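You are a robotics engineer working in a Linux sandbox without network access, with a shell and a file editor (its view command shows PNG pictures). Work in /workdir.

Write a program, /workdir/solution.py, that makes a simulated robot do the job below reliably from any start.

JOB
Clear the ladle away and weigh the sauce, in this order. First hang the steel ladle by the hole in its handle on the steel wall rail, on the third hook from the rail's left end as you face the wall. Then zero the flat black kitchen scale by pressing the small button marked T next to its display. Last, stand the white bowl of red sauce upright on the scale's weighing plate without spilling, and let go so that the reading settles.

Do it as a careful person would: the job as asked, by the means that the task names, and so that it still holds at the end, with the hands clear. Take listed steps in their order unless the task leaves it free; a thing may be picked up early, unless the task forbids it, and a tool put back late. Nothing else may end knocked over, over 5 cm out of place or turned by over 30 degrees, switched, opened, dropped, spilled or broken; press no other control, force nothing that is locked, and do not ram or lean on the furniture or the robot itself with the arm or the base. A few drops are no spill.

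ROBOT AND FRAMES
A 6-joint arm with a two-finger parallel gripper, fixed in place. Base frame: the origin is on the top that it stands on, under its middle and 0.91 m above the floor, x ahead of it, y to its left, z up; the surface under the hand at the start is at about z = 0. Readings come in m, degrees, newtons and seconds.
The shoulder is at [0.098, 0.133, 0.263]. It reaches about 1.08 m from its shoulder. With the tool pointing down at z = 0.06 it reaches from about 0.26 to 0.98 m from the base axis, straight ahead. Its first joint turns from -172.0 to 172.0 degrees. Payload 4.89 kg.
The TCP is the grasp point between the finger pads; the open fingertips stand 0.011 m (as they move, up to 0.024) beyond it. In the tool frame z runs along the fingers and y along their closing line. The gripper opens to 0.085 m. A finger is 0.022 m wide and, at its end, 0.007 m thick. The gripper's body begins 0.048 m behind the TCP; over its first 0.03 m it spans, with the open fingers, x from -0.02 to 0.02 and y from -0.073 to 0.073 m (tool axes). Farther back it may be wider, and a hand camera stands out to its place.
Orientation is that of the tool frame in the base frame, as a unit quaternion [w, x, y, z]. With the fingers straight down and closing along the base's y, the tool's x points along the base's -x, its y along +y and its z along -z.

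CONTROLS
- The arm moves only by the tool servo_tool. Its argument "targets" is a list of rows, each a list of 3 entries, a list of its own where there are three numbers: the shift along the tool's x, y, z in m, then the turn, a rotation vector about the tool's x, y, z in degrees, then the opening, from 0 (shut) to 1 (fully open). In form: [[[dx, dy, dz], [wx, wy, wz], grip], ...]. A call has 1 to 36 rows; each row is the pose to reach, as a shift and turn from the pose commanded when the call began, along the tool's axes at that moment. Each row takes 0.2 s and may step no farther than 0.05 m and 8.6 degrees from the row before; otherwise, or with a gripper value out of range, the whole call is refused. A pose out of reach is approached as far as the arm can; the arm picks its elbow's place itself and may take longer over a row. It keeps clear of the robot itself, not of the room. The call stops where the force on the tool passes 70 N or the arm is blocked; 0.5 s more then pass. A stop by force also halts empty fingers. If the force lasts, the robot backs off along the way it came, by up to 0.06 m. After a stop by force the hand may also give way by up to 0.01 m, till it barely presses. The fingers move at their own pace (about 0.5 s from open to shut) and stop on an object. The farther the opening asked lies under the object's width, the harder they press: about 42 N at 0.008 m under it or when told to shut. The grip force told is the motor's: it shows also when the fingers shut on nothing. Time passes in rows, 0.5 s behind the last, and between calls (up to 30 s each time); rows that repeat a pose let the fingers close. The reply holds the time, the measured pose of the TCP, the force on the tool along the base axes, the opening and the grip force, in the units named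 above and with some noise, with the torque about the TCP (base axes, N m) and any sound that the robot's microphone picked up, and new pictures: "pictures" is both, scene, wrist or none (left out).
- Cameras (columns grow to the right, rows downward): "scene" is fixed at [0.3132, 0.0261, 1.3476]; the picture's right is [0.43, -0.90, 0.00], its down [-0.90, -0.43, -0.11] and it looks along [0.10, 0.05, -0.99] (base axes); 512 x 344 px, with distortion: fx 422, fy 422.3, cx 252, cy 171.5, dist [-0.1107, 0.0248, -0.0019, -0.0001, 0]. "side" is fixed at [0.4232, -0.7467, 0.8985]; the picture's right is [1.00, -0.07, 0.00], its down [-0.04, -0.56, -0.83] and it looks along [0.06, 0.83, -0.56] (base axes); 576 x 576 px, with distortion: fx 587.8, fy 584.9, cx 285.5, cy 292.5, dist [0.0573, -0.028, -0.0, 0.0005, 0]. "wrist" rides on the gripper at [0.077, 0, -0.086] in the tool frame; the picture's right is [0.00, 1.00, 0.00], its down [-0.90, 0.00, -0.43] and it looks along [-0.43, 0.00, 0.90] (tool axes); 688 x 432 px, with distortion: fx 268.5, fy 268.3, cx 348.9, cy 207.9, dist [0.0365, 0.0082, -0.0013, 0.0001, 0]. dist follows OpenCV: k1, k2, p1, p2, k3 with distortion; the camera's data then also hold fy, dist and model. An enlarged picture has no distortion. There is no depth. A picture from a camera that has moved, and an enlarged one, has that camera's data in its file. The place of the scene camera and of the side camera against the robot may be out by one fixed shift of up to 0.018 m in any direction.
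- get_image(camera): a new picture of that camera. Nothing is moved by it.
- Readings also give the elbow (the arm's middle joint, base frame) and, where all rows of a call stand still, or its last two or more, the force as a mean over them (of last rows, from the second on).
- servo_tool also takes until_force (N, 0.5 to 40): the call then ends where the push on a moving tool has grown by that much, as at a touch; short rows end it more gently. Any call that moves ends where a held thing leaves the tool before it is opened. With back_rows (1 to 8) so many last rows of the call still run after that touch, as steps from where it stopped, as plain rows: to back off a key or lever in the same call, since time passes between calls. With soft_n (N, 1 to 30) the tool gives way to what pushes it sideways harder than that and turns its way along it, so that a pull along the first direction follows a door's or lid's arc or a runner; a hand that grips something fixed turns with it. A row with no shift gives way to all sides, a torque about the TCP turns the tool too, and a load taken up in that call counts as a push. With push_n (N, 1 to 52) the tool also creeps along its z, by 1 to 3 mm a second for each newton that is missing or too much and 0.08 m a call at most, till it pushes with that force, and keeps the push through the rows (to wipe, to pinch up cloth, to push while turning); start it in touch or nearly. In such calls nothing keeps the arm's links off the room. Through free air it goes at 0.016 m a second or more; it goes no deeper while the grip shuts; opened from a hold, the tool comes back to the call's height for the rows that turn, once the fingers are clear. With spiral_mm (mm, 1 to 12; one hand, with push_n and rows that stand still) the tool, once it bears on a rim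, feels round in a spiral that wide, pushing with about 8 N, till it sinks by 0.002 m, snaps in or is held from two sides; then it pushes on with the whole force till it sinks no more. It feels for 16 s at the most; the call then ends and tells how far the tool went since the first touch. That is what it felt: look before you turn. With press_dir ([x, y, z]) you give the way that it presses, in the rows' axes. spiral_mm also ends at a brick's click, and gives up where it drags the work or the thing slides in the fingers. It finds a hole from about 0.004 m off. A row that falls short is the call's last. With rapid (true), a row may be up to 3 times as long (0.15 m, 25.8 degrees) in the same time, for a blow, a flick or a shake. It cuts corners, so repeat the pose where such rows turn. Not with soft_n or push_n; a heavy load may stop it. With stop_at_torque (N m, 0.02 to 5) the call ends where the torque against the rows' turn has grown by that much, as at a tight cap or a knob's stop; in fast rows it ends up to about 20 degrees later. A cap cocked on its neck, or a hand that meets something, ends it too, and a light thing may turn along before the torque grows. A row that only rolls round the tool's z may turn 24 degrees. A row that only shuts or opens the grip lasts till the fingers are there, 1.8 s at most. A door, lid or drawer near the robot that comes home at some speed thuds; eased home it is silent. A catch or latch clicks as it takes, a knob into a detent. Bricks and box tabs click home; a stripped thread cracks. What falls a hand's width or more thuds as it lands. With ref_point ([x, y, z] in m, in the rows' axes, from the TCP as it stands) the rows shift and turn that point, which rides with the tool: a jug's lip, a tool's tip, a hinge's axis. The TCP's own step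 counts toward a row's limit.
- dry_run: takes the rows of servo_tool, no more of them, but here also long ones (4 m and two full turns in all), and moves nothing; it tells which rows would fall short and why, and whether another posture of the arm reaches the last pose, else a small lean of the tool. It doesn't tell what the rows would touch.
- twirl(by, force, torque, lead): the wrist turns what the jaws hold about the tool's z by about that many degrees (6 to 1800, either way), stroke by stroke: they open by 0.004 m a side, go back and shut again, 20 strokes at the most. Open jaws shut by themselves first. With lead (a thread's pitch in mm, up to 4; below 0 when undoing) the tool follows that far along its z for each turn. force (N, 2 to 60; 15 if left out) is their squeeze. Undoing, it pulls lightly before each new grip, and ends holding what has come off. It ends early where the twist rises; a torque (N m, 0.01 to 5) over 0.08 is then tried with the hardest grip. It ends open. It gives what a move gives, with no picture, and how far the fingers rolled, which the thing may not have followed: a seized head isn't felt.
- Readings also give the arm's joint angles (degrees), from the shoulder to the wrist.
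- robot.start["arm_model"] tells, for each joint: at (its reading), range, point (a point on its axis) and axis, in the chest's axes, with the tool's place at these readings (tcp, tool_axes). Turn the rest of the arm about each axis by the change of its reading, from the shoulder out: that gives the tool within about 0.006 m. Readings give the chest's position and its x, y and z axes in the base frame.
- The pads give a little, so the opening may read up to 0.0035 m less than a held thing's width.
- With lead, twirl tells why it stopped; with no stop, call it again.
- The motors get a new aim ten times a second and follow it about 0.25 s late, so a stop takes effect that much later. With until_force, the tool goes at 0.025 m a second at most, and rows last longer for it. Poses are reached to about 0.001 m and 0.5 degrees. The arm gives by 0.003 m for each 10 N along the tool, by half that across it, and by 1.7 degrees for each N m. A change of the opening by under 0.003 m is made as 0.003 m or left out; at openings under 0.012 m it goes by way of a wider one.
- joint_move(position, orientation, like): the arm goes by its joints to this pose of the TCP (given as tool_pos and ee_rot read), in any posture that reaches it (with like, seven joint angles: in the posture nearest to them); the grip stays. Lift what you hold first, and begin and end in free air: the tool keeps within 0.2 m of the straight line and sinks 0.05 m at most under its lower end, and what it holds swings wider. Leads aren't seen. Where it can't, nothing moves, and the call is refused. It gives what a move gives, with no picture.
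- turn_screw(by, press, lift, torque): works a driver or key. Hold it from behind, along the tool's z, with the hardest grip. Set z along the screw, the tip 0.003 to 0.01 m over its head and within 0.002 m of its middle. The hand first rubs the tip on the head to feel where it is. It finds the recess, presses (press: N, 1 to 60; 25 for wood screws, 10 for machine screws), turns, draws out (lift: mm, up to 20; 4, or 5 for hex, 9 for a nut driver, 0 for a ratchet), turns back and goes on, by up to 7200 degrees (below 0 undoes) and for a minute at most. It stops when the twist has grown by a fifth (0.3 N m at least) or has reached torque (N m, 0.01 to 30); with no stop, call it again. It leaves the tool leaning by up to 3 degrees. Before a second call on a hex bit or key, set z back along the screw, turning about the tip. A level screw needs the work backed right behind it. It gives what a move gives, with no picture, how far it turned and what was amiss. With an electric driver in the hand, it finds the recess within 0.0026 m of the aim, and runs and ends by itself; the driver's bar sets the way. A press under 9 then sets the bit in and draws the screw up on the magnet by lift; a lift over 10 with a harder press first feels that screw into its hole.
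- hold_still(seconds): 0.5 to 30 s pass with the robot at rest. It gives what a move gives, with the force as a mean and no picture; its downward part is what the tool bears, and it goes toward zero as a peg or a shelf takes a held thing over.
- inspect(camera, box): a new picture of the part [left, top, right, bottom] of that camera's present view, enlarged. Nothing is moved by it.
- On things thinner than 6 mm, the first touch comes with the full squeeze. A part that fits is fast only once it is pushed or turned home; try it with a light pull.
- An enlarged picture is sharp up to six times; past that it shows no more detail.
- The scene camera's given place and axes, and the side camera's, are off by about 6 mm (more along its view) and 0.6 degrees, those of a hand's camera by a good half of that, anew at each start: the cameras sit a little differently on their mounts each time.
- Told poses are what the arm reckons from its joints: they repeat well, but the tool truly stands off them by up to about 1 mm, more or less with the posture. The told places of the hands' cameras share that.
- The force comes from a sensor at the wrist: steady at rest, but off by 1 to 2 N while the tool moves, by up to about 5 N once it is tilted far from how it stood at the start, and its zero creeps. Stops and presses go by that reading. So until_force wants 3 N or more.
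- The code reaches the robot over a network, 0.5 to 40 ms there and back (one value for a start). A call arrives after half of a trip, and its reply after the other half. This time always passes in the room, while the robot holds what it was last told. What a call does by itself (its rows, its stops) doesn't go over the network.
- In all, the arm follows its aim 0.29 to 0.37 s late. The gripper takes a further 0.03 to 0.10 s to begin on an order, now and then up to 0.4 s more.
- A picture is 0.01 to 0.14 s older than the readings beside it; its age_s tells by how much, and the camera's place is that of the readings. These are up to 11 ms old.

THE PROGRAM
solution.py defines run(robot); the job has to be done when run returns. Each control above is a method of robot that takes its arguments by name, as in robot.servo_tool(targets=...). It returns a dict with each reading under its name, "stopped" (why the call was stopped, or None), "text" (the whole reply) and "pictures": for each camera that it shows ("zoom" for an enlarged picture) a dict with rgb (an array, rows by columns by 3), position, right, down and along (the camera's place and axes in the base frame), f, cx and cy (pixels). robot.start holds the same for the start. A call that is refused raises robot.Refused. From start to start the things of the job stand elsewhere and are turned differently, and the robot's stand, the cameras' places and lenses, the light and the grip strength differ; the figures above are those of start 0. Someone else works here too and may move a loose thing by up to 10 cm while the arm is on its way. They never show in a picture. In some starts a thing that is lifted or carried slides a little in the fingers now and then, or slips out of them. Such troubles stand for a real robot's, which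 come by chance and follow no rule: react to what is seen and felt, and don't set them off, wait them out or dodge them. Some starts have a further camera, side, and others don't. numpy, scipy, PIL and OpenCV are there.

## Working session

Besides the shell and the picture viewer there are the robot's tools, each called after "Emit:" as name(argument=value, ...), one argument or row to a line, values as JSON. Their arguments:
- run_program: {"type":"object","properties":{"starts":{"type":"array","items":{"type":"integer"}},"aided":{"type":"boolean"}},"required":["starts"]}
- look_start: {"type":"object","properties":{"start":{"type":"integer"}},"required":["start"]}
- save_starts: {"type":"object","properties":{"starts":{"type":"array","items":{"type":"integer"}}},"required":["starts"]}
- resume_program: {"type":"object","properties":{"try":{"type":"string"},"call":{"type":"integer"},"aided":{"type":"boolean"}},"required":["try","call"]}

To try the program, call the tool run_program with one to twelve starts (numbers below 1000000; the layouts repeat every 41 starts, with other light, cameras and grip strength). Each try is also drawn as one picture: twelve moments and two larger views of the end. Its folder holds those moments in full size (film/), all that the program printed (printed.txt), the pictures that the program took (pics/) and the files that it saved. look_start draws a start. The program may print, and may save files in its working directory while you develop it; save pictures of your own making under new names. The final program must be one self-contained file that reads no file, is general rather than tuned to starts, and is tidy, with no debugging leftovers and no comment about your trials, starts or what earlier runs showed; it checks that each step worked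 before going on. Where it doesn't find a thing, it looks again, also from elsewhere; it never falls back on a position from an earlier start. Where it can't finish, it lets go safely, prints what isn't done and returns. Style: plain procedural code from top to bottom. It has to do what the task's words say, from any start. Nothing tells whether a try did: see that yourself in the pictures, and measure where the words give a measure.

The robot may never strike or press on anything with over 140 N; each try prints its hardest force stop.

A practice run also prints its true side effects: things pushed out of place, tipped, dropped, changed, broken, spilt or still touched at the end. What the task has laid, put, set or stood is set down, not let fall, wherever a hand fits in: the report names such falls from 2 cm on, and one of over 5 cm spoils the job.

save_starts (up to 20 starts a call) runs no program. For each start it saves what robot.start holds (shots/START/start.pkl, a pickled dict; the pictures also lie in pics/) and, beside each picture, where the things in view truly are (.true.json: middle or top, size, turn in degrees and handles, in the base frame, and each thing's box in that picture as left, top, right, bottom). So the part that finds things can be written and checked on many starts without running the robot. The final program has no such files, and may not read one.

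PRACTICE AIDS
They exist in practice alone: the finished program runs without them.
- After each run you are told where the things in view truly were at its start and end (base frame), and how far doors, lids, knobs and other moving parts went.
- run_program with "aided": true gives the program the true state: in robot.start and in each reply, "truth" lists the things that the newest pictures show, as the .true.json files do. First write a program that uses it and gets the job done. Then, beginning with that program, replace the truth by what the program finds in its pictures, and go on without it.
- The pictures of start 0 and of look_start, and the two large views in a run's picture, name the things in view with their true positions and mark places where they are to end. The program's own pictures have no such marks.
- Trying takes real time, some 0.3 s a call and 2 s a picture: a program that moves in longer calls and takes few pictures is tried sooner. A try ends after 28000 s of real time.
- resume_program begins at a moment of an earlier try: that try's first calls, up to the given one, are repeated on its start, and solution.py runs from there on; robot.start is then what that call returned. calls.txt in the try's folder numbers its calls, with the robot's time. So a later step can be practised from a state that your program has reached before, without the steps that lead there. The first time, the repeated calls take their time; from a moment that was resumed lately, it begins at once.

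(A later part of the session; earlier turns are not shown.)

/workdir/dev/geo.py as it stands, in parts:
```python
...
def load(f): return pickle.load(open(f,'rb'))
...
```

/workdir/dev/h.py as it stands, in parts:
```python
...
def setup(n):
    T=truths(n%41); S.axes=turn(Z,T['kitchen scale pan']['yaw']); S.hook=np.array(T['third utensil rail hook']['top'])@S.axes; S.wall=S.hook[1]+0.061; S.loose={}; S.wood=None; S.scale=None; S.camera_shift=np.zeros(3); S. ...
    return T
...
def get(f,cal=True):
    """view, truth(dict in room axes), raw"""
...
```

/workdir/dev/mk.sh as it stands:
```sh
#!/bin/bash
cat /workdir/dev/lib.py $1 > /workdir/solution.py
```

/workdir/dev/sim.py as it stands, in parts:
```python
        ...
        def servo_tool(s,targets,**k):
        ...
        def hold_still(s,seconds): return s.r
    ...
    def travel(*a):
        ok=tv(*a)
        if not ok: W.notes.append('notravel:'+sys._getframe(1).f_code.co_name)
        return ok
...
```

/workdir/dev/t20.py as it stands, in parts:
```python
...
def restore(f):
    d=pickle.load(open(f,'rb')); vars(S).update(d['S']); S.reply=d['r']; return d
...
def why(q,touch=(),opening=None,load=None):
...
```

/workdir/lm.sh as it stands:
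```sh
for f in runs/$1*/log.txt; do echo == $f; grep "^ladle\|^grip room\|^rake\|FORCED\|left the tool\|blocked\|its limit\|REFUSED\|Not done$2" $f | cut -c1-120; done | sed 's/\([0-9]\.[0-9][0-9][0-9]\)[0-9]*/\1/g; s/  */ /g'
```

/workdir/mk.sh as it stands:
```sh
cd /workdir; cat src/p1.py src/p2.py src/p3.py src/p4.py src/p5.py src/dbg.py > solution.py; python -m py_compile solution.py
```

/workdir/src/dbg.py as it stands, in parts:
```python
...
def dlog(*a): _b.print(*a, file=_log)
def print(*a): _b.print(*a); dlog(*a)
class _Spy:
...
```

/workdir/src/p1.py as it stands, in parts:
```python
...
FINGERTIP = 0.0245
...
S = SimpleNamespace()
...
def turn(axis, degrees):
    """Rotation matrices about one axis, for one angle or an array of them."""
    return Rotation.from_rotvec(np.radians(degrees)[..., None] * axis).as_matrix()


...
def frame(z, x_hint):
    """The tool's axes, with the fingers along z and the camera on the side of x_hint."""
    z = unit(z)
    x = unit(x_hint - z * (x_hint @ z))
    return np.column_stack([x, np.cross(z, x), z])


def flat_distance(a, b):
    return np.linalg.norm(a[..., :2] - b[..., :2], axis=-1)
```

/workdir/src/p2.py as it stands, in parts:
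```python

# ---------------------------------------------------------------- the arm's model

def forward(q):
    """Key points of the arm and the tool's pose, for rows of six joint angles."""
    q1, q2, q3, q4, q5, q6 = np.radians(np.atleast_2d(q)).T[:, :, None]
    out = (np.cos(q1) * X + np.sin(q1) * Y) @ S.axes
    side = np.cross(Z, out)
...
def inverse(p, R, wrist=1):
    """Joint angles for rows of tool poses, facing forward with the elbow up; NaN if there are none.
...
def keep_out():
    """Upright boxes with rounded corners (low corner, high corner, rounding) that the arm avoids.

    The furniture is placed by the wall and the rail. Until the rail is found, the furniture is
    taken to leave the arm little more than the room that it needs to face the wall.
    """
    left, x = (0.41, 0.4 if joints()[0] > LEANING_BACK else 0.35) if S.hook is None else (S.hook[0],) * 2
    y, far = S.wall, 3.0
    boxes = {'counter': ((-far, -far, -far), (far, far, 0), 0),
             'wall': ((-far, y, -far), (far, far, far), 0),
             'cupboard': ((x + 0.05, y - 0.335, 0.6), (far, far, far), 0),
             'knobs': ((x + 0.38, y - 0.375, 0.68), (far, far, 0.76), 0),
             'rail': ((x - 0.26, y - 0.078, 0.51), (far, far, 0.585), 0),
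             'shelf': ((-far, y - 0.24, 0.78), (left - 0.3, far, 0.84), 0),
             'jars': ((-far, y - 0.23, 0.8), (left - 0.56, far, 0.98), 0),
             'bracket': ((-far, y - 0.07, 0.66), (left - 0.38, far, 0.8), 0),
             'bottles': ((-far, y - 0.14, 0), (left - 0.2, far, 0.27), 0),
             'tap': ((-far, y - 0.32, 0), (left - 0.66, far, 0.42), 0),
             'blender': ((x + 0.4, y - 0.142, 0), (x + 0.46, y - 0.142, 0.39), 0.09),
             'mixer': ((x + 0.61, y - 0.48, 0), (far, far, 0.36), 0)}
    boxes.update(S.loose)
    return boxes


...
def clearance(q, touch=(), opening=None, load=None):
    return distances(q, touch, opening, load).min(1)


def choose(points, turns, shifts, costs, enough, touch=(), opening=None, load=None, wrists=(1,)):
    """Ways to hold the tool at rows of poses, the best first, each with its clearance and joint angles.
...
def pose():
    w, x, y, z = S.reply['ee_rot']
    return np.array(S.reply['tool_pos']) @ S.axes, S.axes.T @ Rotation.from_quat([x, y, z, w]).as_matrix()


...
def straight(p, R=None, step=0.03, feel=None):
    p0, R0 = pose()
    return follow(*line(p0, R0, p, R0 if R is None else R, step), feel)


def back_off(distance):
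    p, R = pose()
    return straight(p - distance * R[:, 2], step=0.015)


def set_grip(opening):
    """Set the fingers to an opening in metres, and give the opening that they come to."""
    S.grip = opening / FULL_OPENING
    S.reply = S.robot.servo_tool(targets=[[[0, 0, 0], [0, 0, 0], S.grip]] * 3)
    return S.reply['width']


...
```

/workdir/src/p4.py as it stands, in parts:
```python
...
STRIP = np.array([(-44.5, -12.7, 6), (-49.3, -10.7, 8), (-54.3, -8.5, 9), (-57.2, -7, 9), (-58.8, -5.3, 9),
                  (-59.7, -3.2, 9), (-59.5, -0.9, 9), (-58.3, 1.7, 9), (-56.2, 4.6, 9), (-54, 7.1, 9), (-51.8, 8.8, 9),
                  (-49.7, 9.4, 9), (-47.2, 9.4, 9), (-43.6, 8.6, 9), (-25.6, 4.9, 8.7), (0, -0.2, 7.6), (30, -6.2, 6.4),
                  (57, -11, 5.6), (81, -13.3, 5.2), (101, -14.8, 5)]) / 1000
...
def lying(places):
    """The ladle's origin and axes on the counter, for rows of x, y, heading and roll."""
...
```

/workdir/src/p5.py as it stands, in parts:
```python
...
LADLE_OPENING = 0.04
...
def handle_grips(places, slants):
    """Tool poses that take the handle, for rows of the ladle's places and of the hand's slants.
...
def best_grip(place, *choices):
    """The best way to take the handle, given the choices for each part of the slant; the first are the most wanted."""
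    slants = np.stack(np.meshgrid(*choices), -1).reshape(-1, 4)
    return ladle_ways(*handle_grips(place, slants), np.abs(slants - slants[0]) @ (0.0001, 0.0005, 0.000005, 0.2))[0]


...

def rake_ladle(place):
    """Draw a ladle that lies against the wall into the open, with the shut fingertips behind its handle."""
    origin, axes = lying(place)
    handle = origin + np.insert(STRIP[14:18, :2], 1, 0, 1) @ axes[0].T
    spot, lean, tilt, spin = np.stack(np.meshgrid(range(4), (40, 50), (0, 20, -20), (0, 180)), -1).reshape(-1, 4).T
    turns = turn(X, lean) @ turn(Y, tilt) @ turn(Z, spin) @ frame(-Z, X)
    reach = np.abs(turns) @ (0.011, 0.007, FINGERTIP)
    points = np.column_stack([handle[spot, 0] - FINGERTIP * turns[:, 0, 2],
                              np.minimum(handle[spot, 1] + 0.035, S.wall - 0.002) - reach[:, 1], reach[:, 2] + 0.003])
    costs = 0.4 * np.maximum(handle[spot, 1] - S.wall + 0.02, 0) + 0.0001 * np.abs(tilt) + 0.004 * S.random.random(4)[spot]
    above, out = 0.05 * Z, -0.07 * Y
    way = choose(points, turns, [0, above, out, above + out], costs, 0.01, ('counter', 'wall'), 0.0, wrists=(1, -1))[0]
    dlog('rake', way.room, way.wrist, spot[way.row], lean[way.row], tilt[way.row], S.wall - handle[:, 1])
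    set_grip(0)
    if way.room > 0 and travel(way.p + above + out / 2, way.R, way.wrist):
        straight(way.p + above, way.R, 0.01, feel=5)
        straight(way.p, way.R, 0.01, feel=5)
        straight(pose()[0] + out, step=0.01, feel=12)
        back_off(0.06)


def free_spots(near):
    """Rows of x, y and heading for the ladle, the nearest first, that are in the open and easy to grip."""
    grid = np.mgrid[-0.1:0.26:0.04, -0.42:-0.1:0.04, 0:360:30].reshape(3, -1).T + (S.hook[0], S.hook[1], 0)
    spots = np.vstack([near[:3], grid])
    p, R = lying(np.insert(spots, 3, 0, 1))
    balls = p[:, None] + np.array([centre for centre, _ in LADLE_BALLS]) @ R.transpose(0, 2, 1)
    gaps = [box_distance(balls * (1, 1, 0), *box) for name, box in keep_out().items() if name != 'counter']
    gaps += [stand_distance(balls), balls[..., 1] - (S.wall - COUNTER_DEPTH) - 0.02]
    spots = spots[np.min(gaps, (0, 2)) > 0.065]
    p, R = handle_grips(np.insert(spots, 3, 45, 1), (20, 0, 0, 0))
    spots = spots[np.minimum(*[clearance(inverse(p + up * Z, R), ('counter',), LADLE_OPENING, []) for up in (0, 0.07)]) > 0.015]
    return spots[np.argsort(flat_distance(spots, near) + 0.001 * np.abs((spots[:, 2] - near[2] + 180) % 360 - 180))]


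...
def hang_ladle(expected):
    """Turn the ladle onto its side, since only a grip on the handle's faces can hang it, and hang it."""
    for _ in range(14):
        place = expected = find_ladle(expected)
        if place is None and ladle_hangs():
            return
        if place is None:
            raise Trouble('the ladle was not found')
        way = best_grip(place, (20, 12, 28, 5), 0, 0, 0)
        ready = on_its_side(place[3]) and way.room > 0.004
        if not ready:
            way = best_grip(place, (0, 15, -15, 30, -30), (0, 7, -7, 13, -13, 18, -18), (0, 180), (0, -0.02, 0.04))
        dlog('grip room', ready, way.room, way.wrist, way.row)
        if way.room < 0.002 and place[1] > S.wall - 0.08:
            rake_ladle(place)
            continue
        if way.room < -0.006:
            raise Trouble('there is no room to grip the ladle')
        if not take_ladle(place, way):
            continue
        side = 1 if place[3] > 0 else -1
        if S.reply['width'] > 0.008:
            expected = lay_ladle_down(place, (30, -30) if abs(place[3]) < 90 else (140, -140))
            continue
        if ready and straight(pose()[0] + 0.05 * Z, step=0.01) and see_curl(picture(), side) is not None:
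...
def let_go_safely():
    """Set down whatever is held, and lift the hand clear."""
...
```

View /workdir/dev/a.png

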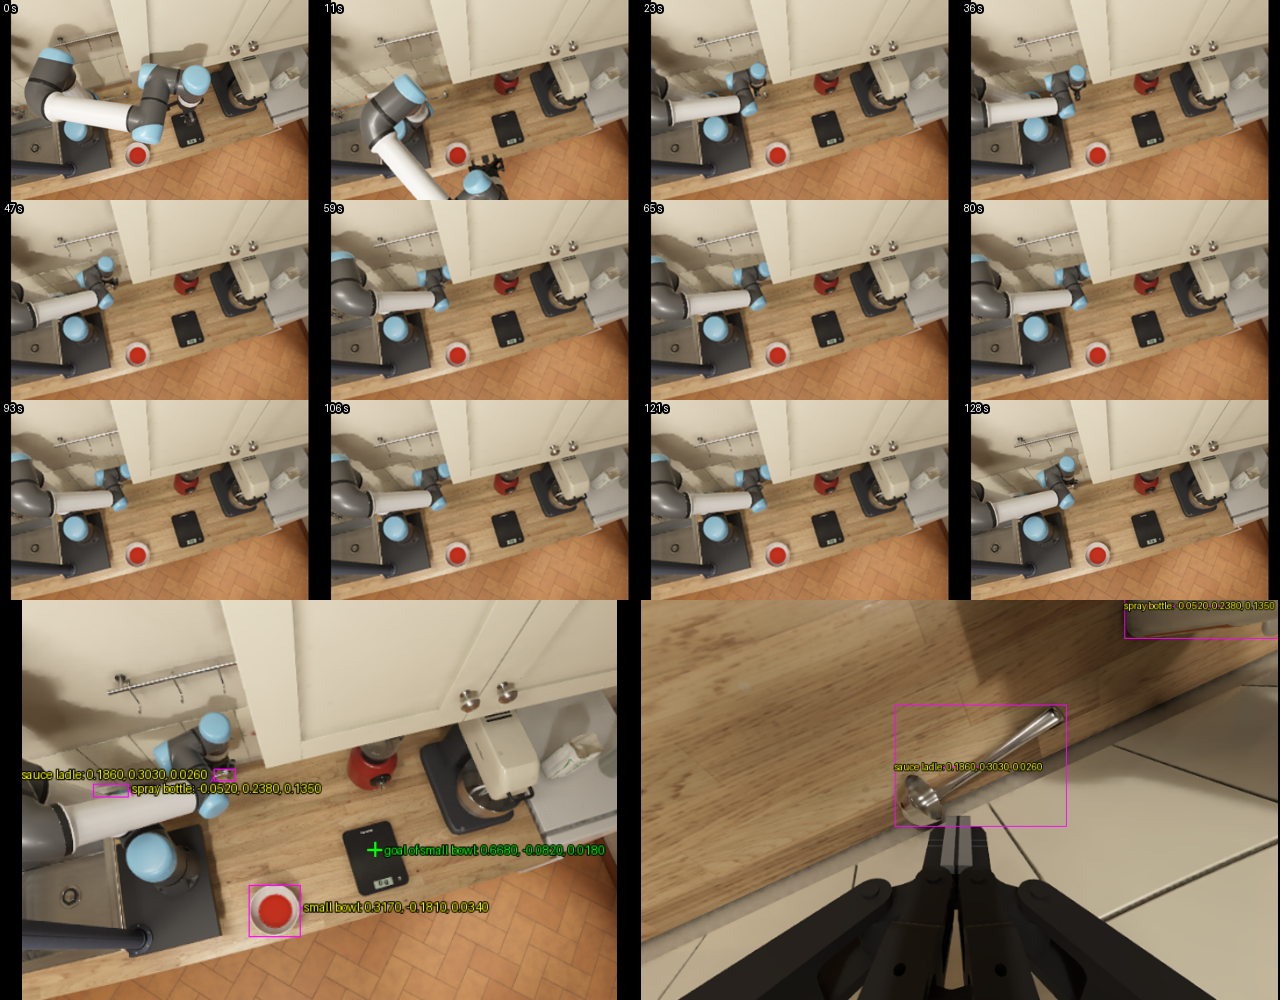

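```bash
cd /workdir/dev; grep -E "^ladle|grip room|rake" ../runs/025_start25/log.txt | head -8 | cut -c1-150; cat > t40.py <<'E'
from t20 import *
import collections
rows=collections.defaultdict(list)
for n in range(41):
    T=setup(n)
    for name,t in T.items():
        c=np.array(t.get('centre',t.get('top'))).reshape(-1)[:3]@S.axes
        rows[name].append((n,c[0]-S.hook[0],c[1]-S.wall,c[2],t.get('size')))
for name,r in rows.items():
    a=np.array([x[1:4] for x in r])
    if a[:,0].min()<-0.1 and a[:,2].min()<0.4: print(name,len(r),'dx',a[:,0].min().round(3),a[:,0].max().round(3),'dy',a[:,1].min().round(3),a[:,1].max().round(3),'z',a[:,2].max().round(3),r[0][4])
E
python t40.py
```

```text
ladle [ 0.2166  0.234  -1.0012  3.814 ] 0.6037926373900091
grip room False 0.030795346418859858 1 84
ladle [ 0.2103  0.2359 -1.7738 -1.1175] 0.6090266554035629
grip room False 0.024606406136664837 1 84
ladle [ 0.4087  0.1454  2.3616 67.1889] 0.5548531709496782
grip room True 0.047904804518873426 1 1
ladle [  0.4022   0.1969  -4.9215 -54.3107] 0.4981627589072454
ladle [  0.4042   0.1954  -2.3423 -65.8284] 0.529341766649765
sauce ladle 41 dx -0.149 0.245 dy -0.439 -0.082 z 0.03 [0.201, 0.056, 0.059]
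spray bottle trigger 1 dx -0.289 -0.289 dy -0.112 -0.112 z 0.225 None
```

```bash
cd /workdir/dev; cat geo.py | head -40; cat > t41.py <<'E'
from t20 import *
d=restore('/workdir/runs/028_start25/v07.pkl'); print(S.hook,S.wall, np.degrees(np.arctan2(S.axes[1,0],S.axes[0,0])))
place=np.array([0.1487,0.3065,8.76,36.0])
slants=np.stack(np.meshgrid((0, 15, -15, 30, -30), (0, 7, -7, 13, -13, 18, -18,25,-25,35,-35), (0, 180), (0, -0.02, 0.04)), -1).reshape(-1, 4)
p,R=handle_grips(place,slants)
res=[]
for w in (1,-1):
    q=inverse(p,R,w); c=clearance(q,('counter',),LADLE_OPENING,[])
    for i in np.argsort(-c)[:5]: print(w,slants[i],why(q[i],('counter',),LADLE_OPENING,[]),q[i].round())
E
python t41.py
```

```text
import sys; sys.path.insert(0,'/workdir/dev')
from lib import *
np.set_printoptions(precision=4,suppress=True,linewidth=200)
def load(f): return pickle.load(open(f,'rb'))
def rays(pic,uv):
    uv=np.array(uv,float).reshape(-1,1,2)
    K=np.array([[pic['f'],0,pic['cx']],[0,pic.get('fy',pic['f']),pic['cy']],[0,0,1]])
    n=cv2.undistortPoints(uv,K,np.array(pic['dist'],float) if pic.get('dist') is not None else None).reshape(-1,2)
    d=n[:,:1]*pic['right']+n[:,1:]*pic['down']+pic['along']
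    return d/np.linalg.norm(d,axis=1,keepdims=True)
def onz(pic,uv,z=0):
    d=rays(pic,uv); return pic['position']+d*((z-pic['position'][2])/d[:,2:])
def tri(obs):
    A=np.zeros((3,3));b=np.zeros(3)
    for pic,uv in obs:
        d=rays(pic,uv)[0];M=np.eye(3)-np.outer(d,d);A+=M;b+=M@pic['position']
    P=np.linalg.solve(A,b)
    return P,[np.round(project(p,P)[0]-uv,1) for p,uv in obs]
def ortho(pic,x0,x1,y0,y1,res,z=0):
    xs=np.arange(x0,x1,res);ys=np.arange(y1,y0,-res);X,Y=np.meshgrid(xs,ys)
    P=np.stack([X.ravel(),Y.ravel(),np.full(X.size,z)],1)
    uv=project(pic,P); Q=P-pic['position']; zz=Q@pic['along']; bad=(zz<0.02)|(np.linalg.norm(Q,axis=1)>zz*2.2); uv[bad]=-10
    uv=uv.reshape(*X.shape,2).astype(np.float32)
    return cv2.remap(pic['rgb'],uv[...,0],uv[...,1],cv2.INTER_LINEAR)
[0.3508 0.2888 0.5152] 0.34975397579869677 0.0
1 [-30.    35.     0.     0.04] 0.012 wall/finger [ 12.  24. 146. 137.  58. -16.]
1 [-30.    35.   180.     0.04] 0.012 wall/finger [ 12.  24. 146. 137.  58. 164.]
1 [-30.    25.     0.     0.04] -0.000 wall/hand [ 19.  23. 144. 138.  63.  -3.]
1 [-30.  35. 180.   0.] -0.007 bottles/finger [ 13.  23. 152. 142.  58. 165.]
1 [-30.    18.     0.     0.04] -0.013 wall/hand [ 24.  22. 142. 138.  67.   5.]
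-1 [-15.    35.   180.     0.04] -0.001 rail/elbow [ 10.  41. 129. -27. -56.  -9.]
-1 [-15.    35.     0.     0.04] -0.016 bottles/hand [ 10.  41. 129. -27. -56. 171.]
-1 [-30.    35.     0.     0.04] -0.020 rail/elbow [ 12.  50. 118. -46. -58. 164.]
-1 [-30.    35.   180.     0.04] -0.020 rail/elbow [ 12.  50. 118. -46. -58. -16.]
-1 [-30.  35. 180.   0.] -0.021 rail/elbow [ 13.  49. 125. -40. -58. -15.]
```

```bash
cd /workdir; head -22 runs/028_start25/calls.txt | cut -c1-220; sed -n 8,30p runs/025_start25/log.txt | cut -c1-200
```

```text
1 1.4 s servo_tool
2 6.1 s servo_tool
3 6.1 s get_image
4 6.4 s get_image
5 8.3 s servo_tool
6 11.3 s servo_tool
7 11.4 s get_image
8 14.2 s servo_tool
9 17.5 s servo_tool
10 19.6 s servo_tool
11 19.6 s get_image
12 22.6 s servo_tool
13 24.3 s servo_tool
14 27.4 s servo_tool
15 29.1 s servo_tool
16 30.5 s servo_tool
17 32.4 s servo_tool
18 34.0 s servo_tool
19 35.8 s servo_tool
20 35.8 s get_image
21 38.5 s servo_tool
22 41.6 s servo_tool
  servo t=14 [ 0.451 -0.26   0.385] [-61  12   0  85  59  71  23] w 0.0852 F [-0.8, 0.4, 0.9]  
  servo t=18 [0.392 0.045 0.223] [-12  -2   0 123  97  94  13] w 0.0852 F [0.2, -0.9, 2.1]  
  servo t=20 [0.284 0.214 0.187] [  9 -15   0 141 115  80   8] w 0.0852 F [0.2, -0.7, 0.7]  
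  pic 4 find_ladle>look_at>counter_picture
ladle [ 0.2166  0.234  -1.0012  3.814 ] 0.6037926373900091
grip room False 0.030795346418859858 1 84
  servo t=23 [0.284 0.214 0.187] [  9 -15   0 141 115  80   8] w 0.0408 F [0.3, -0.9, 0.9]  
  servo t=25 [0.256 0.234 0.081] [ 16  12   0 139 122  82  15] w 0.0408 F [0.1, -1.2, 2.0]  
  servo t=28 [0.224 0.233 0.029] [ 18  20   0 144 135  81  16] w 0.0408 F [0.1, -1.0, 2.0]  
  servo t=30 [0.225 0.233 0.029] [ 18  20   0 144 135  81  16] w 0.0164 F [0.5, -0.9, 2.7]  
  servo t=31 [0.225 0.234 0.08 ] [ 18   9   0 142 123  81  16] w 0.0 F [-0.3, -1.9, 2.0] stopped in row 5: the held thing left the tool; the commanded pose is now the measured one 
  hold_ t=32 [0.225 0.234 0.08 ] [ 18  10   0 142 123  81  16] w 0.0 F [0.0, -1.5, 2.0]  
  servo t=34 [0.225 0.234 0.08 ] [ 18  10   0 142 123  81  16] w 0.0852 F [-0.1, -1.9, 1.9]  
  servo t=36 [0.357 0.222 0.217] [  8 -16   0 141 131  80  -5] w 0.0852 F [0.0, 0.7, -0.2]  
  servo t=38 [0.256 0.21  0.193] [ 19 -24   0 148 124  90 -10] w 0.0852 F [0.5, 0.3, 0.3]  
  pic 5 find_ladle>look_at>counter_picture
ladle [ 0.2103  0.2359 -1.7738 -1.1175] 0.6090266554035629
grip room False 0.024606406136664837 1 84
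  servo t=41 [0.256 0.21  0.193] [ 19 -24   0 147 123  90 -10] w 0.0404 F [0.7, 0.1, 0.1]  
  servo t=44 [0.249 0.235 0.081] [ 16  11   0 139 122  81  16] w 0.0404 F [-0.2, -1.1, 2.9]  
  servo t=47 [0.219 0.235 0.03 ] [ 18  20   0 144 135  80  17] w 0.0404 F [-0.5, -1.5, 2.3]  
  servo t=48 [0.219 0.235 0.03 ] [ 18  19   0 144 135  80  17] w 0.0164 F [-0.2, -1.3, 2.4]  
  servo t=50 [0.219 0.236 0.08 ] [ 18   9   0 143 123  80  18] w 0.0164 F [-0.5, -1.2, 1.0]  
```

```bash
cd /workdir; cat > solution.py <<'E'
def run(robot):
    def show(r):
        print(r['time'], r['width'], [(t['name'], t.get('centre'), t.get('yaw')) for t in r.get('truth', []) if 'ladle' in t['name']])
    show(robot.get_image(camera='wrist'))
    show(robot.servo_tool(targets=[[[0,0,0],[0,0,0],0]]*3, pictures='wrist'))
E
```

```text
(no output)
```

Emit:
resume_program(
  try="028_start25",
  call=14,
  aided=true,
)

```text
start 25: the program crashed; ended at 27 s after 1 calls; force stops 0; side effects: none; picture: runs/029_start25/film.png
truly, at the start (base frame, m): sauce ladle middle [0.253, 0.233, 0.03], turned 0.0 degrees; third utensil rail hook top [0.35, 0.289, 0.515], turned 0.0 degrees; kitchen scale tare button middle [0.723, -0.186, 0.019], slid to -0.0 (shut 0.0, open 0.002); small bowl middle [0.317, -0.181, 0.034], turned 0.0 degrees; kitchen scale pan top [0.668, -0.082, 0.018], turned 0.0 degrees; blender lid middle [0.75, 0.208, 0.362], turned 0.0 degrees
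truly, at the end (base frame, m): sauce ladle middle [0.186, 0.303, 0.026], turned 9.0 degrees; third utensil rail hook top [0.35, 0.289, 0.515], turned 0.0 degrees; kitchen scale tare button middle [0.723, -0.186, 0.019], slid to -0.0 (shut 0.0, open 0.002); small bowl middle [0.317, -0.181, 0.034], turned 0.0 degrees; kitchen scale pan top [0.668, -0.082, 0.018], turned 0.0 degrees; spray bottle middle [-0.052, 0.238, 0.135], turned 0.0 degrees; top kitchen unit drawer middle [0.249, -0.025, -0.132], slid to 0.0 (shut 0.0, open 0.475); spray bottle trigger middle [-0.089, 0.238, 0.225], turned to -0.0 degrees (shut 0.0, open 20.0); second kitchen unit drawer middle [0.249, -0.025, -0.275], slid to 0.0 (shut 0.0, open 0.475)
truly, parts that move: kitchen scale tare button slides from 0 (shut) to 2 (open) mm: -0 at the start, -0 to -0 on the way, -0 at the end; top kitchen unit drawer slides from 0 (shut) to 475 (open) mm: 0 at the start, 0 to 0 on the way, 0 at the end; blender speed dial turns from 0 (shut) to 120 (open) degrees: 0 at the start, 0 to 0 on the way, 0 at the end; blender drive turns from 0 (shut) to 180 (open) degrees: -0 at the start, -0 to -0 on the way, -0 at the end; spray bottle trigger turns from 0 (shut) to 20 (open) degrees: -0 at the start, -0 to -0 on the way, -0 at the end; second kitchen unit drawer slides from 0 (shut) to 475 (open) mm: 0 at the start, 0 to 0 on the way, 0 at the end
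Traceback (most recent call last):
  File "solution.py", line 4, in run
    show(robot.get_image(camera='wrist'))
    ~~~~^^^^^^^^^^^^^^^^^^^^^^^^^^^^^^^^^
  File "solution.py", line 3, in show
    print(r['time'], r['width'], [(t['name'], t.get('centre'), t.get('yaw')) for t in r.get('truth', []) if 'ladle' in t['name']])
          ~^^^^^^^^
KeyError: 'time'
```

```bash
cd /workdir; sh mk.sh; cd dev; cat > t41.py <<'E'
from t20 import *
d=restore('/workdir/runs/028_start25/v07.pkl')
place=np.array([0.1487,0.3065,8.76,36.0])
origin, axes = lying(place)
handle = origin + np.insert(STRIP[14:19, :2], 1, 0, 1) @ axes[0].T
print(handle)
spot, lean, tilt, spin = np.stack(np.meshgrid(range(5), (20,30,40, 50), (0, 20, -20,35,-35), (0, 90,180,270)), -1).reshape(-1, 4).T
turns = turn(X, lean) @ turn(Y, tilt) @ turn(Z, spin) @ frame(-Z, X)
reach = np.abs(turns) @ (0.011, 0.007, FINGERTIP)
points = np.column_stack([handle[spot, 0] - FINGERTIP * turns[:, 0, 2],
                          np.minimum(handle[spot, 1] + 0.035, S.wall - 0.002) - reach[:, 1], reach[:, 2] + 0.003])
above, out = 0.05 * Z, -0.07 * Y
t=('counter','wall')
for w in (1,-1):
    c=np.array([clearance(inverse(points+s,turns,w),t,0.0,[]) for s in [0,above,out,above+out]])
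    m=c.min(0)
    for i in np.argsort(-m)[:14]:
        s=[0,above,out,above+out][c[:,i].argmin()]
        print(w,spot[i],lean[i],tilt[i],spin[i],c[:,i],why(inverse(points[i]+s,turns[i],w),t,0.0,[]))
E
python t41.py
```

```text
[[0.1238 0.2997 0.019 ]
 [0.1487 0.3066 0.0151]
 [0.1779 0.3147 0.0106]
 [0.2041 0.3216 0.0071]
 [0.2277 0.3266 0.0055]]
1 4 40 35 270 [0.0153 0.0198 0.0153 0.0516] 0.015 counter/hand
1 3 40 35 270 [0.0153 0.0198 0.0153 0.0442] 0.015 counter/hand
1 2 40 35 270 [0.0153 0.0179 0.0153 0.0179] 0.015 counter/hand
1 4 50 35 90 [0.0143 0.0143 0.0208 0.0523] 0.014 wall/hand
1 3 50 35 90 [0.0143 0.0143 0.0208 0.0442] 0.014 wall/hand
1 2 50 35 90 [0.0143 0.0143 0.0179 0.0179] 0.014 wall/hand
1 4 30 20 270 [0.0107 0.0107 0.0369 0.0397] 0.011 wall/hand
1 4 50 35 180 [0.0105 0.0184 0.0105 0.0524] 0.010 counter/hand
1 4 50 35 0 [0.0105 0.0184 0.0105 0.0524] 0.010 counter/hand
1 3 50 35 0 [0.0105 0.0184 0.0105 0.0475] 0.010 counter/hand
1 3 50 35 180 [0.0105 0.0184 0.0105 0.0475] 0.010 counter/hand
1 2 50 35 0 [0.0105 0.0184 0.0105 0.0212] 0.010 counter/hand
1 2 40 35 0 [0.0095 0.0095 0.0194 0.0212] 0.009 wall/hand
1 3 40 35 0 [0.0095 0.0095 0.0194 0.0475] 0.009 wall/hand
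-1 4 50 35 90 [0.0141 0.0095 0.01   0.016 ] 0.009 rail/elbow
-1 4 50 35 180 [0.0105 0.0086 0.0085 0.0175] 0.008 counter/wrist
-1 4 50 35 0 [0.0105 0.0086 0.0085 0.0175] 0.008 counter/wrist
-1 3 50 35 90 [0.0107 0.0072 0.0097 0.0151] 0.007 rail/elbow
-1 3 50 35 0 [0.0105 0.0062 0.0082 0.0166] 0.006 rail/elbow
-1 3 50 35 180 [0.0105 0.0062 0.0082 0.0166] 0.006 rail/elbow
-1 2 50 35 90 [0.007  0.0041 0.0093 0.0159] 0.004 rail/elbow
-1 2 50 35 0 [0.0067 0.0031 0.0078 0.0174] 0.003 rail/elbow
-1 2 50 35 180 [0.0067 0.0031 0.0078 0.0174] 0.003 rail/elbow
-1 4 30 0 270 [0.0026 0.0135 0.0188 0.0188] 0.003 rail/elbow
-1 4 30 0 0 [-0.0004  0.0001  0.0063  0.0063] -0.000 rail/elbow
-1 3 30 0 270 [-0.0047 -0.0047 -0.0047 -0.0047] -0.005 bottles/hand
-1 4 50 35 270 [-0.0061  0.0095 -0.0061  0.016 ] -0.006 counter/hand
-1 3 50 35 270 [-0.0061  0.0072 -0.0061  0.0151] -0.006 counter/hand
```

```bash
cd /workdir; python - <<'E'
s=open('src/p5.py').read()
a=s.index('def rake_ladle'); b=s.index('def free_spots')
s=s[:a]+'''def rake_ladle(place):
    """Draw a ladle that lies against the wall into the open, with the shut fingertips behind its handle.

    True if there was room for that.
    """
    origin, axes = lying(place)
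    handle = origin + np.insert(STRIP[14:18, :2], 1, 0, 1) @ axes[0].T
    spot, lean, tilt, spin = combinations(range(4), (30, 40, 50), (0, 20, -20, 35, -35), (0, 90, 180, 270)).T
    turns = turn(X, lean) @ turn(Y, tilt) @ turn(Z, spin) @ frame(-Z, X)
    reach = np.abs(turns) @ (0.011, 0.007, FINGERTIP)
    points = np.column_stack([handle[spot, 0] - FINGERTIP * turns[:, 0, 2],
                              np.minimum(handle[spot, 1] + 0.035, S.wall - 0.002) - reach[:, 1], reach[:, 2] + 0.003])
    costs = 0.4 * np.maximum(handle[spot, 1] - S.wall + 0.02, 0) + 0.0001 * np.abs(tilt) + 0.004 * S.random.random(4)[spot]
    above, out = 0.05 * Z, -0.07 * Y
    way = choose(points, turns, [0, above, out, above + out], costs, 0.01, ('counter', 'wall'), 0.0, wrists=(1, -1))[0]
    dlog('rake', way.room, way.wrist, spot[way.row], lean[way.row], tilt[way.row], spin[way.row], S.wall - handle[:, 1])
    set_grip(0)
    if way.room < 0 or not travel(way.p + above + out / 2, way.R, way.wrist):
        return False
    straight(way.p + above, way.R, 0.01, feel=5)
    straight(way.p, way.R, 0.01, feel=5)
    straight(pose()[0] + out, step=0.01, feel=12)
    back_off(0.06)
    return True


'''+s[b:]
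s=s.replace('''        if way.room < 0.002 and place[1] > S.wall - 0.08:
            rake_ladle(place)
            continue
''','''        if way.room < 0.002 and place[1] > S.wall - 0.08 and rake_ladle(place):
            continue
''')
s=s.replace("slants = np.stack(np.meshgrid(*choices), -1).reshape(-1, 4)","slants = combinations(*choices)")
s=s.replace("for _ in range(14):\n        place = expected","for _ in range(20):\n        place = expected")
open('src/p5.py','w').write(s)
s=open('src/p1.py').read()
s=s.replace('''def flat_distance(a, b):
    return np.linalg.norm(a[..., :2] - b[..., :2], axis=-1)
''','''def flat_distance(a, b):
    return np.linalg.norm(a[..., :2] - b[..., :2], axis=-1)


def combinations(*choices):
    """Rows with one value from each of the choices, in every combination; the first row holds the first values."""
    return np.stack(np.meshgrid(*choices), -1).reshape(-1, len(choices))
''')
open('src/p1.py','w').write(s)
E
cat > src/res.py <<'E'
def run(robot):
    np.set_printoptions(precision=4, suppress=True, linewidth=200)
    robot = _Spy(robot)
    vars(S).update(_pk.load(open(_FROM, 'rb'))['S'])
    S.robot, S.reply, S.random = robot, robot.hold_still(seconds=0.5), np.random.default_rng(0)
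    try: _body()
    except Trouble as t: print('Trouble', t); let_go_safely()
E
sh mk.sh; cat src/res.py >> solution.py; cat >> solution.py <<'E'
_FROM = '/workdir/runs/028_start25/v04.pkl'
def _body():
    S.grip = 0.5
    back_off(0.07)
    hang_ladle(np.array([0.2164, 0.2344, -0.917, 4.8]))
E
```

```text
(no output)
```

Emit:
resume_program(
  try="028_start25",
  call=14,
  aided=true,
)

```text
start 25: the program ran to its end; ended at 492 s after 190 calls; force stops 0; side effects: none; picture: runs/030_start25/film.png
truly, at the start (base frame, m): sauce ladle middle [0.253, 0.233, 0.03], turned 0.0 degrees; third utensil rail hook top [0.35, 0.289, 0.515], turned 0.0 degrees; kitchen scale tare button middle [0.723, -0.186, 0.019], slid to -0.0 (shut 0.0, open 0.002); small bowl middle [0.317, -0.181, 0.034], turned 0.0 degrees; kitchen scale pan top [0.668, -0.082, 0.018], turned 0.0 degrees; blender lid middle [0.75, 0.208, 0.362], turned 0.0 degrees
truly, at the end (base frame, m): sauce ladle middle [0.186, 0.303, 0.026], turned 9.0 degrees; third utensil rail hook top [0.35, 0.289, 0.515], turned 0.0 degrees; kitchen scale tare button middle [0.723, -0.186, 0.019], slid to -0.0 (shut 0.0, open 0.002); small bowl middle [0.317, -0.181, 0.034], turned 0.0 degrees; kitchen scale pan top [0.668, -0.082, 0.018], turned 0.0 degrees; spray bottle middle [-0.052, 0.238, 0.135], turned 0.0 degrees; spray bottle trigger middle [-0.089, 0.238, 0.225], turned to -0.0 degrees (shut 0.0, open 20.0); top kitchen unit drawer middle [0.249, -0.025, -0.132], slid to 0.0 (shut 0.0, open 0.475)
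truly, parts that move: kitchen scale tare button slides from 0 (shut) to 2 (open) mm: -0 at the start, -0 to -0 on the way, -0 at the end; top kitchen unit drawer slides from 0 (shut) to 475 (open) mm: 0 at the start, 0 to 0 on the way, 0 at the end; spray bottle trigger turns from 0 (shut) to 20 (open) degrees: -0 at the start, -0 to -0 on the way, -0 at the end; second kitchen unit drawer slides from 0 (shut) to 475 (open) mm: 0 at the start, 0 to 0 on the way, 0 at the end; blender drive turns from 0 (shut) to 180 (open) degrees: -0 at the start, -0 to -0 on the way, -0 at the end
Trouble the ladle could not be hung
```

```bash
cd /workdir; sed -n 1,50p runs/030_start25/log.txt | cut -c1-260
```

```text
  hold_ t=28 [0.225 0.234 0.029] [ 18  20   0 144 135  80  16] w 0.0408 F [-0.2, -1.4, 2.6]  
  servo t=30 [0.26  0.234 0.09 ] [ 16  11   0 138 119  81  15] w 0.0436 F [-0.8, -1.3, 1.6]  
  servo t=32 [0.26  0.234 0.09 ] [ 16  11   0 137 119  81  15] w 0.0852 F [-0.6, -1.4, 1.9]  
  servo t=34 [0.295 0.21  0.188] [  8 -14   0 140 115  81   8] w 0.0852 F [-0.3, -1.3, 0.4]  
  pic 1 find_ladle>look_at>counter_picture
ladle [ 0.148   0.3068  8.5266 36.7339] 0.5139874937058411
  servo t=36 [0.295 0.21  0.188] [  8 -14   0 140 115  81   8] w 0.0852 F [-0.4, -1.2, 0.3]  
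  servo t=38 [0.272 0.262 0.174] [ 12  -4   0 136 109  71 -31] w 0.0852 F [-0.6, -1.3, 1.6]  
  pic 2 find_ladle>look_at>counter_picture
ladle [ 0.1487  0.3065  8.8752 34.5792] 0.6129444388720049
grip room False -0.019718606462585643 1 57
rake 0.010473698476718144 1 3 50 35 180 [0.05   0.0432 0.0352 0.0283]
  servo t=42 [0.272 0.262 0.174] [ 12  -4   0 136 109  71 -31] w 0.0 F [-0.6, -1.3, 1.6]  
  servo t=44 [0.218 0.288 0.076] [  1  21   0 147 121  51 -34] w 0.0 F [-1.2, -0.9, 3.5]  
  servo t=46 [0.218 0.321 0.075] [  6  23   0 146 125  46 -28] w 0.0 F [-2.2, -2.4, 2.9] stopped in row 4: the force on the tool changed by as much as was asked; the commanded pose now lies on the ro 
  servo t=48 [0.219 0.321 0.065] [  6  25   0 146 128  46 -28] w 0.0 F [-1.4, -1.3, 3.0] stopped in row 2: the force on the tool changed by as much as was asked; the commanded pose now lies on the ro 
  servo t=51 [0.218 0.252 0.065] [ -7  22   0 149 120  56 -40] w 0.0 F [-1.9, -1.0, 3.8]  
  servo t=53 [0.253 0.214 0.097] [-13  16   0 144 107  61 -44] w 0.0 F [-1.5, -1.0, 3.7]  
  servo t=55 [0.253 0.214 0.097] [-13  16   0 144 107  61 -44] w 0.0852 F [-1.3, -0.9, 3.6]  
  servo t=57 [0.256 0.257 0.181] [ 11  -8   0 138 107  71  -2] w 0.0852 F [-0.3, -0.8, 1.8]  
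  pic 3 find_ladle>look_at>counter_picture
ladle [ 0.1498  0.3069  8.6035 36.4601] 0.5786828471373473
grip room False -0.02003170617556225 1 57
rake 0.01047369847671839 1 3 50 35 180 [0.0495 0.0427 0.0347 0.0278]
  servo t=61 [0.256 0.257 0.181] [ 11  -8   0 138 107  71  -2] w 0.0 F [-0.4, -1.2, 1.6]  
  servo t=63 [0.22  0.288 0.076] [  0  21   0 148 121  51 -34] w 0.0 F [-0.9, -1.6, 3.2]  
  servo t=65 [0.219 0.321 0.075] [  7  23   0 146 125  47 -28] w 0.0 F [-1.8, -3.1, 3.3] stopped in row 4: the force on the tool changed by as much as was asked; the commanded pose now lies on the ro 
  servo t=66 [0.219 0.321 0.067] [  7  24   0 146 127  47 -28] w 0.0 F [-1.2, -1.8, 2.9] stopped in row 2: the force on the tool changed by as much as was asked; the commanded pose now lies on the ro 
  servo t=70 [0.219 0.252 0.068] [ -7  21   0 149 119  56 -40] w 0.0 F [-0.9, -0.7, 3.1]  
  servo t=72 [0.253 0.214 0.099] [-13  15   0 144 106  61 -44] w 0.0 F [-1.6, -1.6, 2.8]  
  servo t=74 [0.253 0.214 0.099] [-13  15   0 144 106  61 -44] w 0.0848 F [-1.3, -1.3, 3.0]  
  servo t=76 [0.266 0.266 0.174] [ 12  -5   0 137 109  70 -30] w 0.0848 F [-0.4, -1.3, 1.9]  
  pic 4 find_ladle>look_at>counter_picture
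ladle [ 0.1486  0.3064  8.8727 36.6927] 0.5963163460067183
grip room False -0.01964254898950383 1 57
rake 0.010473698476718172 1 3 50 35 180 [0.0502 0.0432 0.0351 0.0281]
  servo t=79 [0.266 0.266 0.174] [ 12  -4   0 137 109  70 -31] w 0.0 F [-0.3, -1.3, 1.8]  
  servo t=81 [0.218 0.289 0.075] [  0  21   0 148 121  51 -34] w 0.0 F [-1.2, -2.2, 3.3]  
  servo t=84 [0.218 0.321 0.075] [  7  23   0 146 125  46 -28] w 0.0 F [-1.7, -3.1, 3.0] stopped in row 4: the force on the tool changed by as much as was asked; the commanded pose now lies on the ro 
  servo t=85 [0.218 0.321 0.064] [  7  25   0 146 128  46 -28] w 0.0 F [-1.1, -2.3, 2.5] stopped in row 2: the force on the tool changed by as much as was asked; the commanded pose now lies on the ro 
  servo t=89 [0.218 0.252 0.064] [ -7  22   0 149 121  56 -40] w 0.0 F [-1.0, -0.9, 3.2]  
  servo t=90 [0.253 0.214 0.096] [-13  16   0 144 107  61 -44] w 0.0 F [-1.2, -1.7, 3.1]  
  servo t=92 [0.252 0.214 0.096] [-13  16   0 144 107  61 -44] w 0.0852 F [-1.2, -1.8, 2.9]  
  servo t=95 [0.242 0.266 0.177] [ 21 -13   0 143 120  78 -49] w 0.0852 F [0.1, -1.1, 0.8]  
  pic 5 find_ladle>look_at>counter_picture
ladle [ 0.149   0.3072  8.757  37.5729] 0.5664168324087249
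grip room False -0.020337881427109496 1 57
rake 0.010473698476715455 1 2 50 35 0 [0.0495 0.0425 0.0343 0.0273]
  servo t=98 [0.242 0.266 0.177] [ 21 -13   0 143 120  78 -49] w 0.0 F [0.4, -0.9, 0.2]  
  servo t=102 [0.309 0.219 0.247] [  3 -17   0 133 100  73  11] w 0.0 F [-1.1, -0.9, 0.8]  
```

```bash
cd /workdir; python - <<'E'
s=open('src/p5.py').read()
s=s.replace("np.minimum(handle[spot, 1] + 0.035, S.wall - 0.002) - reach[:, 1]","np.minimum(handle[spot, 1] + 0.035, S.wall - TILES - 0.002) - reach[:, 1]")
s=s.replace("0.4 * np.maximum(handle[spot, 1] - S.wall + 0.02, 0)","0.4 * np.maximum(handle[spot, 1] - S.wall + 0.03, 0)")
s=s.replace('''    straight(way.p + above, way.R, 0.01, feel=5)
    straight(way.p, way.R, 0.01, feel=5)
    straight(pose()[0] + out''','''    if not straight(way.p + above, way.R, 0.01, feel=5):
        straight(pose()[0] - 0.004 * Y)
    straight(pose()[0] - above, step=0.01, feel=5)
    straight(pose()[0] + out''')
open('src/p5.py','w').write(s)
s=open('src/p2.py').read()
s=s.replace("'wall': ((-far, y, -far), (far, far, far), 0),","'wall': ((-far, y - TILES, -far), (far, far, far), 0),")
s=s.replace('''# ---------------------------------------------------------------- the arm's model
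''','''# ---------------------------------------------------------------- the arm's model

# How far the tiles stand out from the wall.
TILES = 0.006

''')
open('src/p2.py','w').write(s)
E
head -12 src/p2.py; cat > mkres.sh <<'E'
sh mk.sh; cat src/res.py >> solution.py; cat >> solution.py
E
sh mkres.sh <<'E'
_FROM = '/workdir/runs/028_start25/v04.pkl'
def _body():
    S.grip = 0.5
    back_off(0.07)
    hang_ladle(np.array([0.149, 0.3065, 8.7, 36]))
E
```

```text
# ---------------------------------------------------------------- the arm's model

# How far the tiles stand out from the wall.
TILES = 0.006


def forward(q):
    """Key points of the arm and the tool's pose, for rows of six joint angles."""
    q1, q2, q3, q4, q5, q6 = np.radians(np.atleast_2d(q)).T[:, :, None]
    out = (np.cos(q1) * X + np.sin(q1) * Y) @ S.axes
```

Emit:
resume_program(
  try="028_start25",
  call=14,
  aided=true,
)

```text
start 25: the program ran to its end; ended at 521 s after 276 calls; force stops 0; side effects: none; picture: runs/031_start25/film.png
truly, at the start (base frame, m): sauce ladle middle [0.253, 0.233, 0.03], turned 0.0 degrees; third utensil rail hook top [0.35, 0.289, 0.515], turned 0.0 degrees; kitchen scale tare button middle [0.723, -0.186, 0.019], slid to -0.0 (shut 0.0, open 0.002); small bowl middle [0.317, -0.181, 0.034], turned 0.0 degrees; kitchen scale pan top [0.668, -0.082, 0.018], turned 0.0 degrees; blender lid middle [0.75, 0.208, 0.362], turned 0.0 degrees
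truly, at the end (base frame, m): sauce ladle middle [0.44, 0.12, 0.017], turned -59.0 degrees; third utensil rail hook top [0.35, 0.289, 0.515], turned 0.0 degrees; kitchen scale tare button middle [0.723, -0.186, 0.019], slid to -0.0 (shut 0.0, open 0.002); small bowl middle [0.317, -0.181, 0.034], turned 0.0 degrees; kitchen scale pan top [0.668, -0.082, 0.018], turned 0.0 degrees; blender lid middle [0.75, 0.208, 0.362], turned 0.0 degrees; blender jug middle [0.775, 0.208, 0.253], turned 0.0 degrees
truly, parts that move: kitchen scale tare button slides from 0 (shut) to 2 (open) mm: -0 at the start, -0 to -0 on the way, -0 at the end; top kitchen unit drawer slides from 0 (shut) to 475 (open) mm: 0 at the start, 0 to 0 on the way, 0 at the end; spray bottle trigger turns from 0 (shut) to 20 (open) degrees: -0 at the start, -0 to -0 on the way, -0 at the end; second kitchen unit drawer slides from 0 (shut) to 475 (open) mm: 0 at the start, 0 to 0 on the way, 0 at the end; blender drive turns from 0 (shut) to 180 (open) degrees: -0 at the start, -0 to -0 on the way, -0 at the end; blender speed dial turns from 0 (shut) to 120 (open) degrees: 0 at the start, 0 to 0 on the way, 0 at the end; kitchen unit cupboard drawer slides from 0 (shut) to 475 (open) mm: 0 at the start, 0 to 0 on the way, 0 at the end
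Trouble the ladle was not found
```

```bash
cd /workdir; sed -n 4,40p runs/031_start25/log.txt | cut -c1-200; sh lm.sh 031 | tail -30
```

```text
  servo t=34 [0.268 0.259 0.172] [ 11  -5   0 137 109  71 -32] w 0.0852 F [-0.8, -0.6, 1.3]  
  pic 1 find_ladle>look_at>counter_picture
ladle [ 0.1488  0.3069  8.5151 36.4257] 0.6054833782699025
grip room False -0.017494975525751667 1 117
rake 0.010473698476722727 1 3 50 35 180 [0.0495 0.0427 0.0347 0.0279]
  servo t=38 [0.268 0.259 0.172] [ 11  -5   0 137 109  71 -31] w 0.0 F [-0.9, -0.8, 1.4]  
  servo t=40 [0.218 0.282 0.076] [ -1  20   0 148 120  52 -35] w 0.0 F [-0.9, -1.2, 3.9]  
  servo t=42 [0.218 0.318 0.075] [  6  22   0 146 124  47 -29] w 0.0 F [-1.4, -1.0, 2.9]  
  servo t=45 [0.218 0.318 0.029] [  6  34   0 146 135  47 -29] w 0.0 F [-1.4, -2.2, 4.7] stopped in row 6: the force on the tool changed by as much as was asked; the commanded pose now lies on the ro 
  servo t=48 [0.218 0.248 0.029] [ -8  31   0 149 129  57 -41] w 0.0 F [-1.2, -0.4, 4.0]  
  servo t=50 [0.253 0.21  0.06 ] [-14  24   0 145 115  62 -45] w 0.0 F [-2.1, -1.3, 3.1]  
  servo t=52 [0.253 0.21  0.06 ] [-14  24   0 145 115  62 -45] w 0.0852 F [-1.8, -1.1, 3.0]  
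  servo t=54 [0.262 0.258 0.159] [ 11  -4   0 139 112  71 -31] w 0.0852 F [-0.3, -1.0, 2.1]  
  pic 2 find_ladle>look_at>counter_picture
ladle [ 0.1499  0.2371  8.0867 37.8793] 0.6450749016071582
  servo t=57 [0.262 0.258 0.159] [ 11  -4   0 139 112  71 -31] w 0.0852 F [-0.2, -1.0, 2.2]  
  servo t=59 [0.221 0.208 0.195] [ 10 -27   0 147 108  80   1] w 0.0852 F [-0.1, -0.5, 1.1]  
  pic 3 find_ladle>look_at>counter_picture
ladle [ 0.1494  0.2365  7.8887 38.4202] 0.592013266849329
grip room False 0.020331467530015877 1 29
  servo t=62 [0.221 0.208 0.195] [ 10 -27   0 147 108  80   1] w 0.04 F [0.0, -0.3, 1.0]  
  servo t=68 [0.229 0.252 0.081] [  23   12    0  138  121   82 -167] w 0.04 F [-0.2, -1.2, 2.7]  
  servo t=72 [0.2   0.249 0.029] [  24   20    0  143  134   82 -165] w 0.04 F [0.0, -1.5, 1.9]  
  servo t=73 [0.2   0.249 0.031] [  24   20    0  143  134   82 -166] w 0.0085 F [-0.8, -1.6, 9.8]  
  servo t=75 [0.2   0.249 0.031] [  24   20    0  143  134   82 -166] w 0.0396 F [0.2, -1.3, 1.9]  
  servo t=77 [0.235 0.254 0.09 ] [  23   11    0  137  119   82 -167] w 0.0396 F [-1.0, -1.4, 2.4]  
  servo t=79 [0.235 0.254 0.09 ] [  23   11    0  137  119   82 -167] w 0.0852 F [-0.8, -1.5, 2.2]  
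  servo t=84 [0.251 0.19  0.168] [  5 -18   0 146 112  81 -53] w 0.0852 F [-0.2, -0.8, 0.9]  
  servo t=85 [0.226 0.212 0.186] [ 12 -25   0 147 111  80 -27] w 0.0852 F [-0.1, -1.1, 0.8]  
  pic 4 find_ladle>look_at>counter_picture
ladle [ 0.1504  0.2433 -0.2623 59.372 ] 0.6050570293188956
grip room False 0.02488525201993516 1 29
  servo t=88 [0.226 0.212 0.186] [ 11 -25   0 147 111  80 -27] w 0.04 F [-0.2, -0.9, 0.5]  
  servo t=94 [0.229 0.25  0.081] [  20   11    0  140  122   80 -163] w 0.04 F [-0.2, -1.5, 2.0]  
  servo t=97 [0.2   0.249 0.03 ] [  22   19    0  145  136   79 -160] w 0.04 F [0.2, -1.5, 2.2]  
  servo t=98 [0.2   0.249 0.031] [  22   19    0  145  136   79 -160] w 0.0075 F [-0.8, -1.8, 9.2]  
  hold_ t=99 [0.2   0.249 0.031] [  22   19    0  145  136   80 -160] w 0.0075 F [-0.3, -1.9, 9.3]  
ladle [ 0.345 0.117 -92.936 -65.173] 0.518
grip room True 0.034 1 0
 servo t=336 [0.345 0.123 0.071] [ 13 13 0 147 154 109 107] w 0.0 F [1.6, -0.9, 0.4] stopped in row 6: the held thin
ladle [ 0.310 0.112 -86.343 44.942] 0.535
ladle [ 0.311 0.112 -86.570 48.645] 0.579
grip room True 0.020 1 1
 servo t=362 [0.506 0.112 0.239] [-15 -6 0 149 176 68 22] w 0.0 F [0.8, 1.1, -0.7] stopped in row 11: the held thi
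ladle [ 0.583 -0.040 -81.747 -68.128] 0.360
ladle [ 0.299 -0.142 -76.463 40.477] 0.363
ladle [ 0.683 -0.203 168.53 155.521] 0.291
ladle far [ 1.066 0.343 -177.899 52.661] 0.377
ladle far [ 0.514 0.216 -55.286 -53.023] 0.522
ladle [ 0.512 0.212 -54.012 -69.255 ] 0.534
grip room True 0.013 1 3
 servo t=409 [0.458 0.179 0.139] [ 2 13 0 122 120 82 58] w 0.0 F [0.2, -1.4, 0.3] stopped in row 4: the held thin
ladle [ 0.593 -0.122 84.149 -6.147] 0.319
ladle far [ 1.062 0.330 -179.923 107.558] 0.386
ladle far [ 0.422 0.160 -56.862 107.617 ] 0.346
ladle far [ 0.282 -0.264 8.582 -91.058] 0.311
ladle far [ 0.422 0.159 -56.724 94.660] 0.313
ladle far [ 0.345 -0.266 168.729 108.665] 0.306
ladle far [ 0.060 0.316 -62.467 54.234] 0.456
ladle [ -0.120 0.261 -14.966 -1.072] 0.423
ladle far [ 1.066 0.340 -179.095 54.401] 0.369
ladle far [ 0.423 0.160 -57.239 104.798] 0.355
ladle [ 0.426 0.158 -57.400 103.372] 0.349
ladle far [ 0.292 -0.265 11.312 -93.905] 0.324
ladle far [ 0.422 0.159 -56.814 93.256] 0.308
ladle far [ 0.344 -0.267 168.452 106.209] 0.299
ladle far [ 0.055 0.320 -62.065 48.010] 0.454
```

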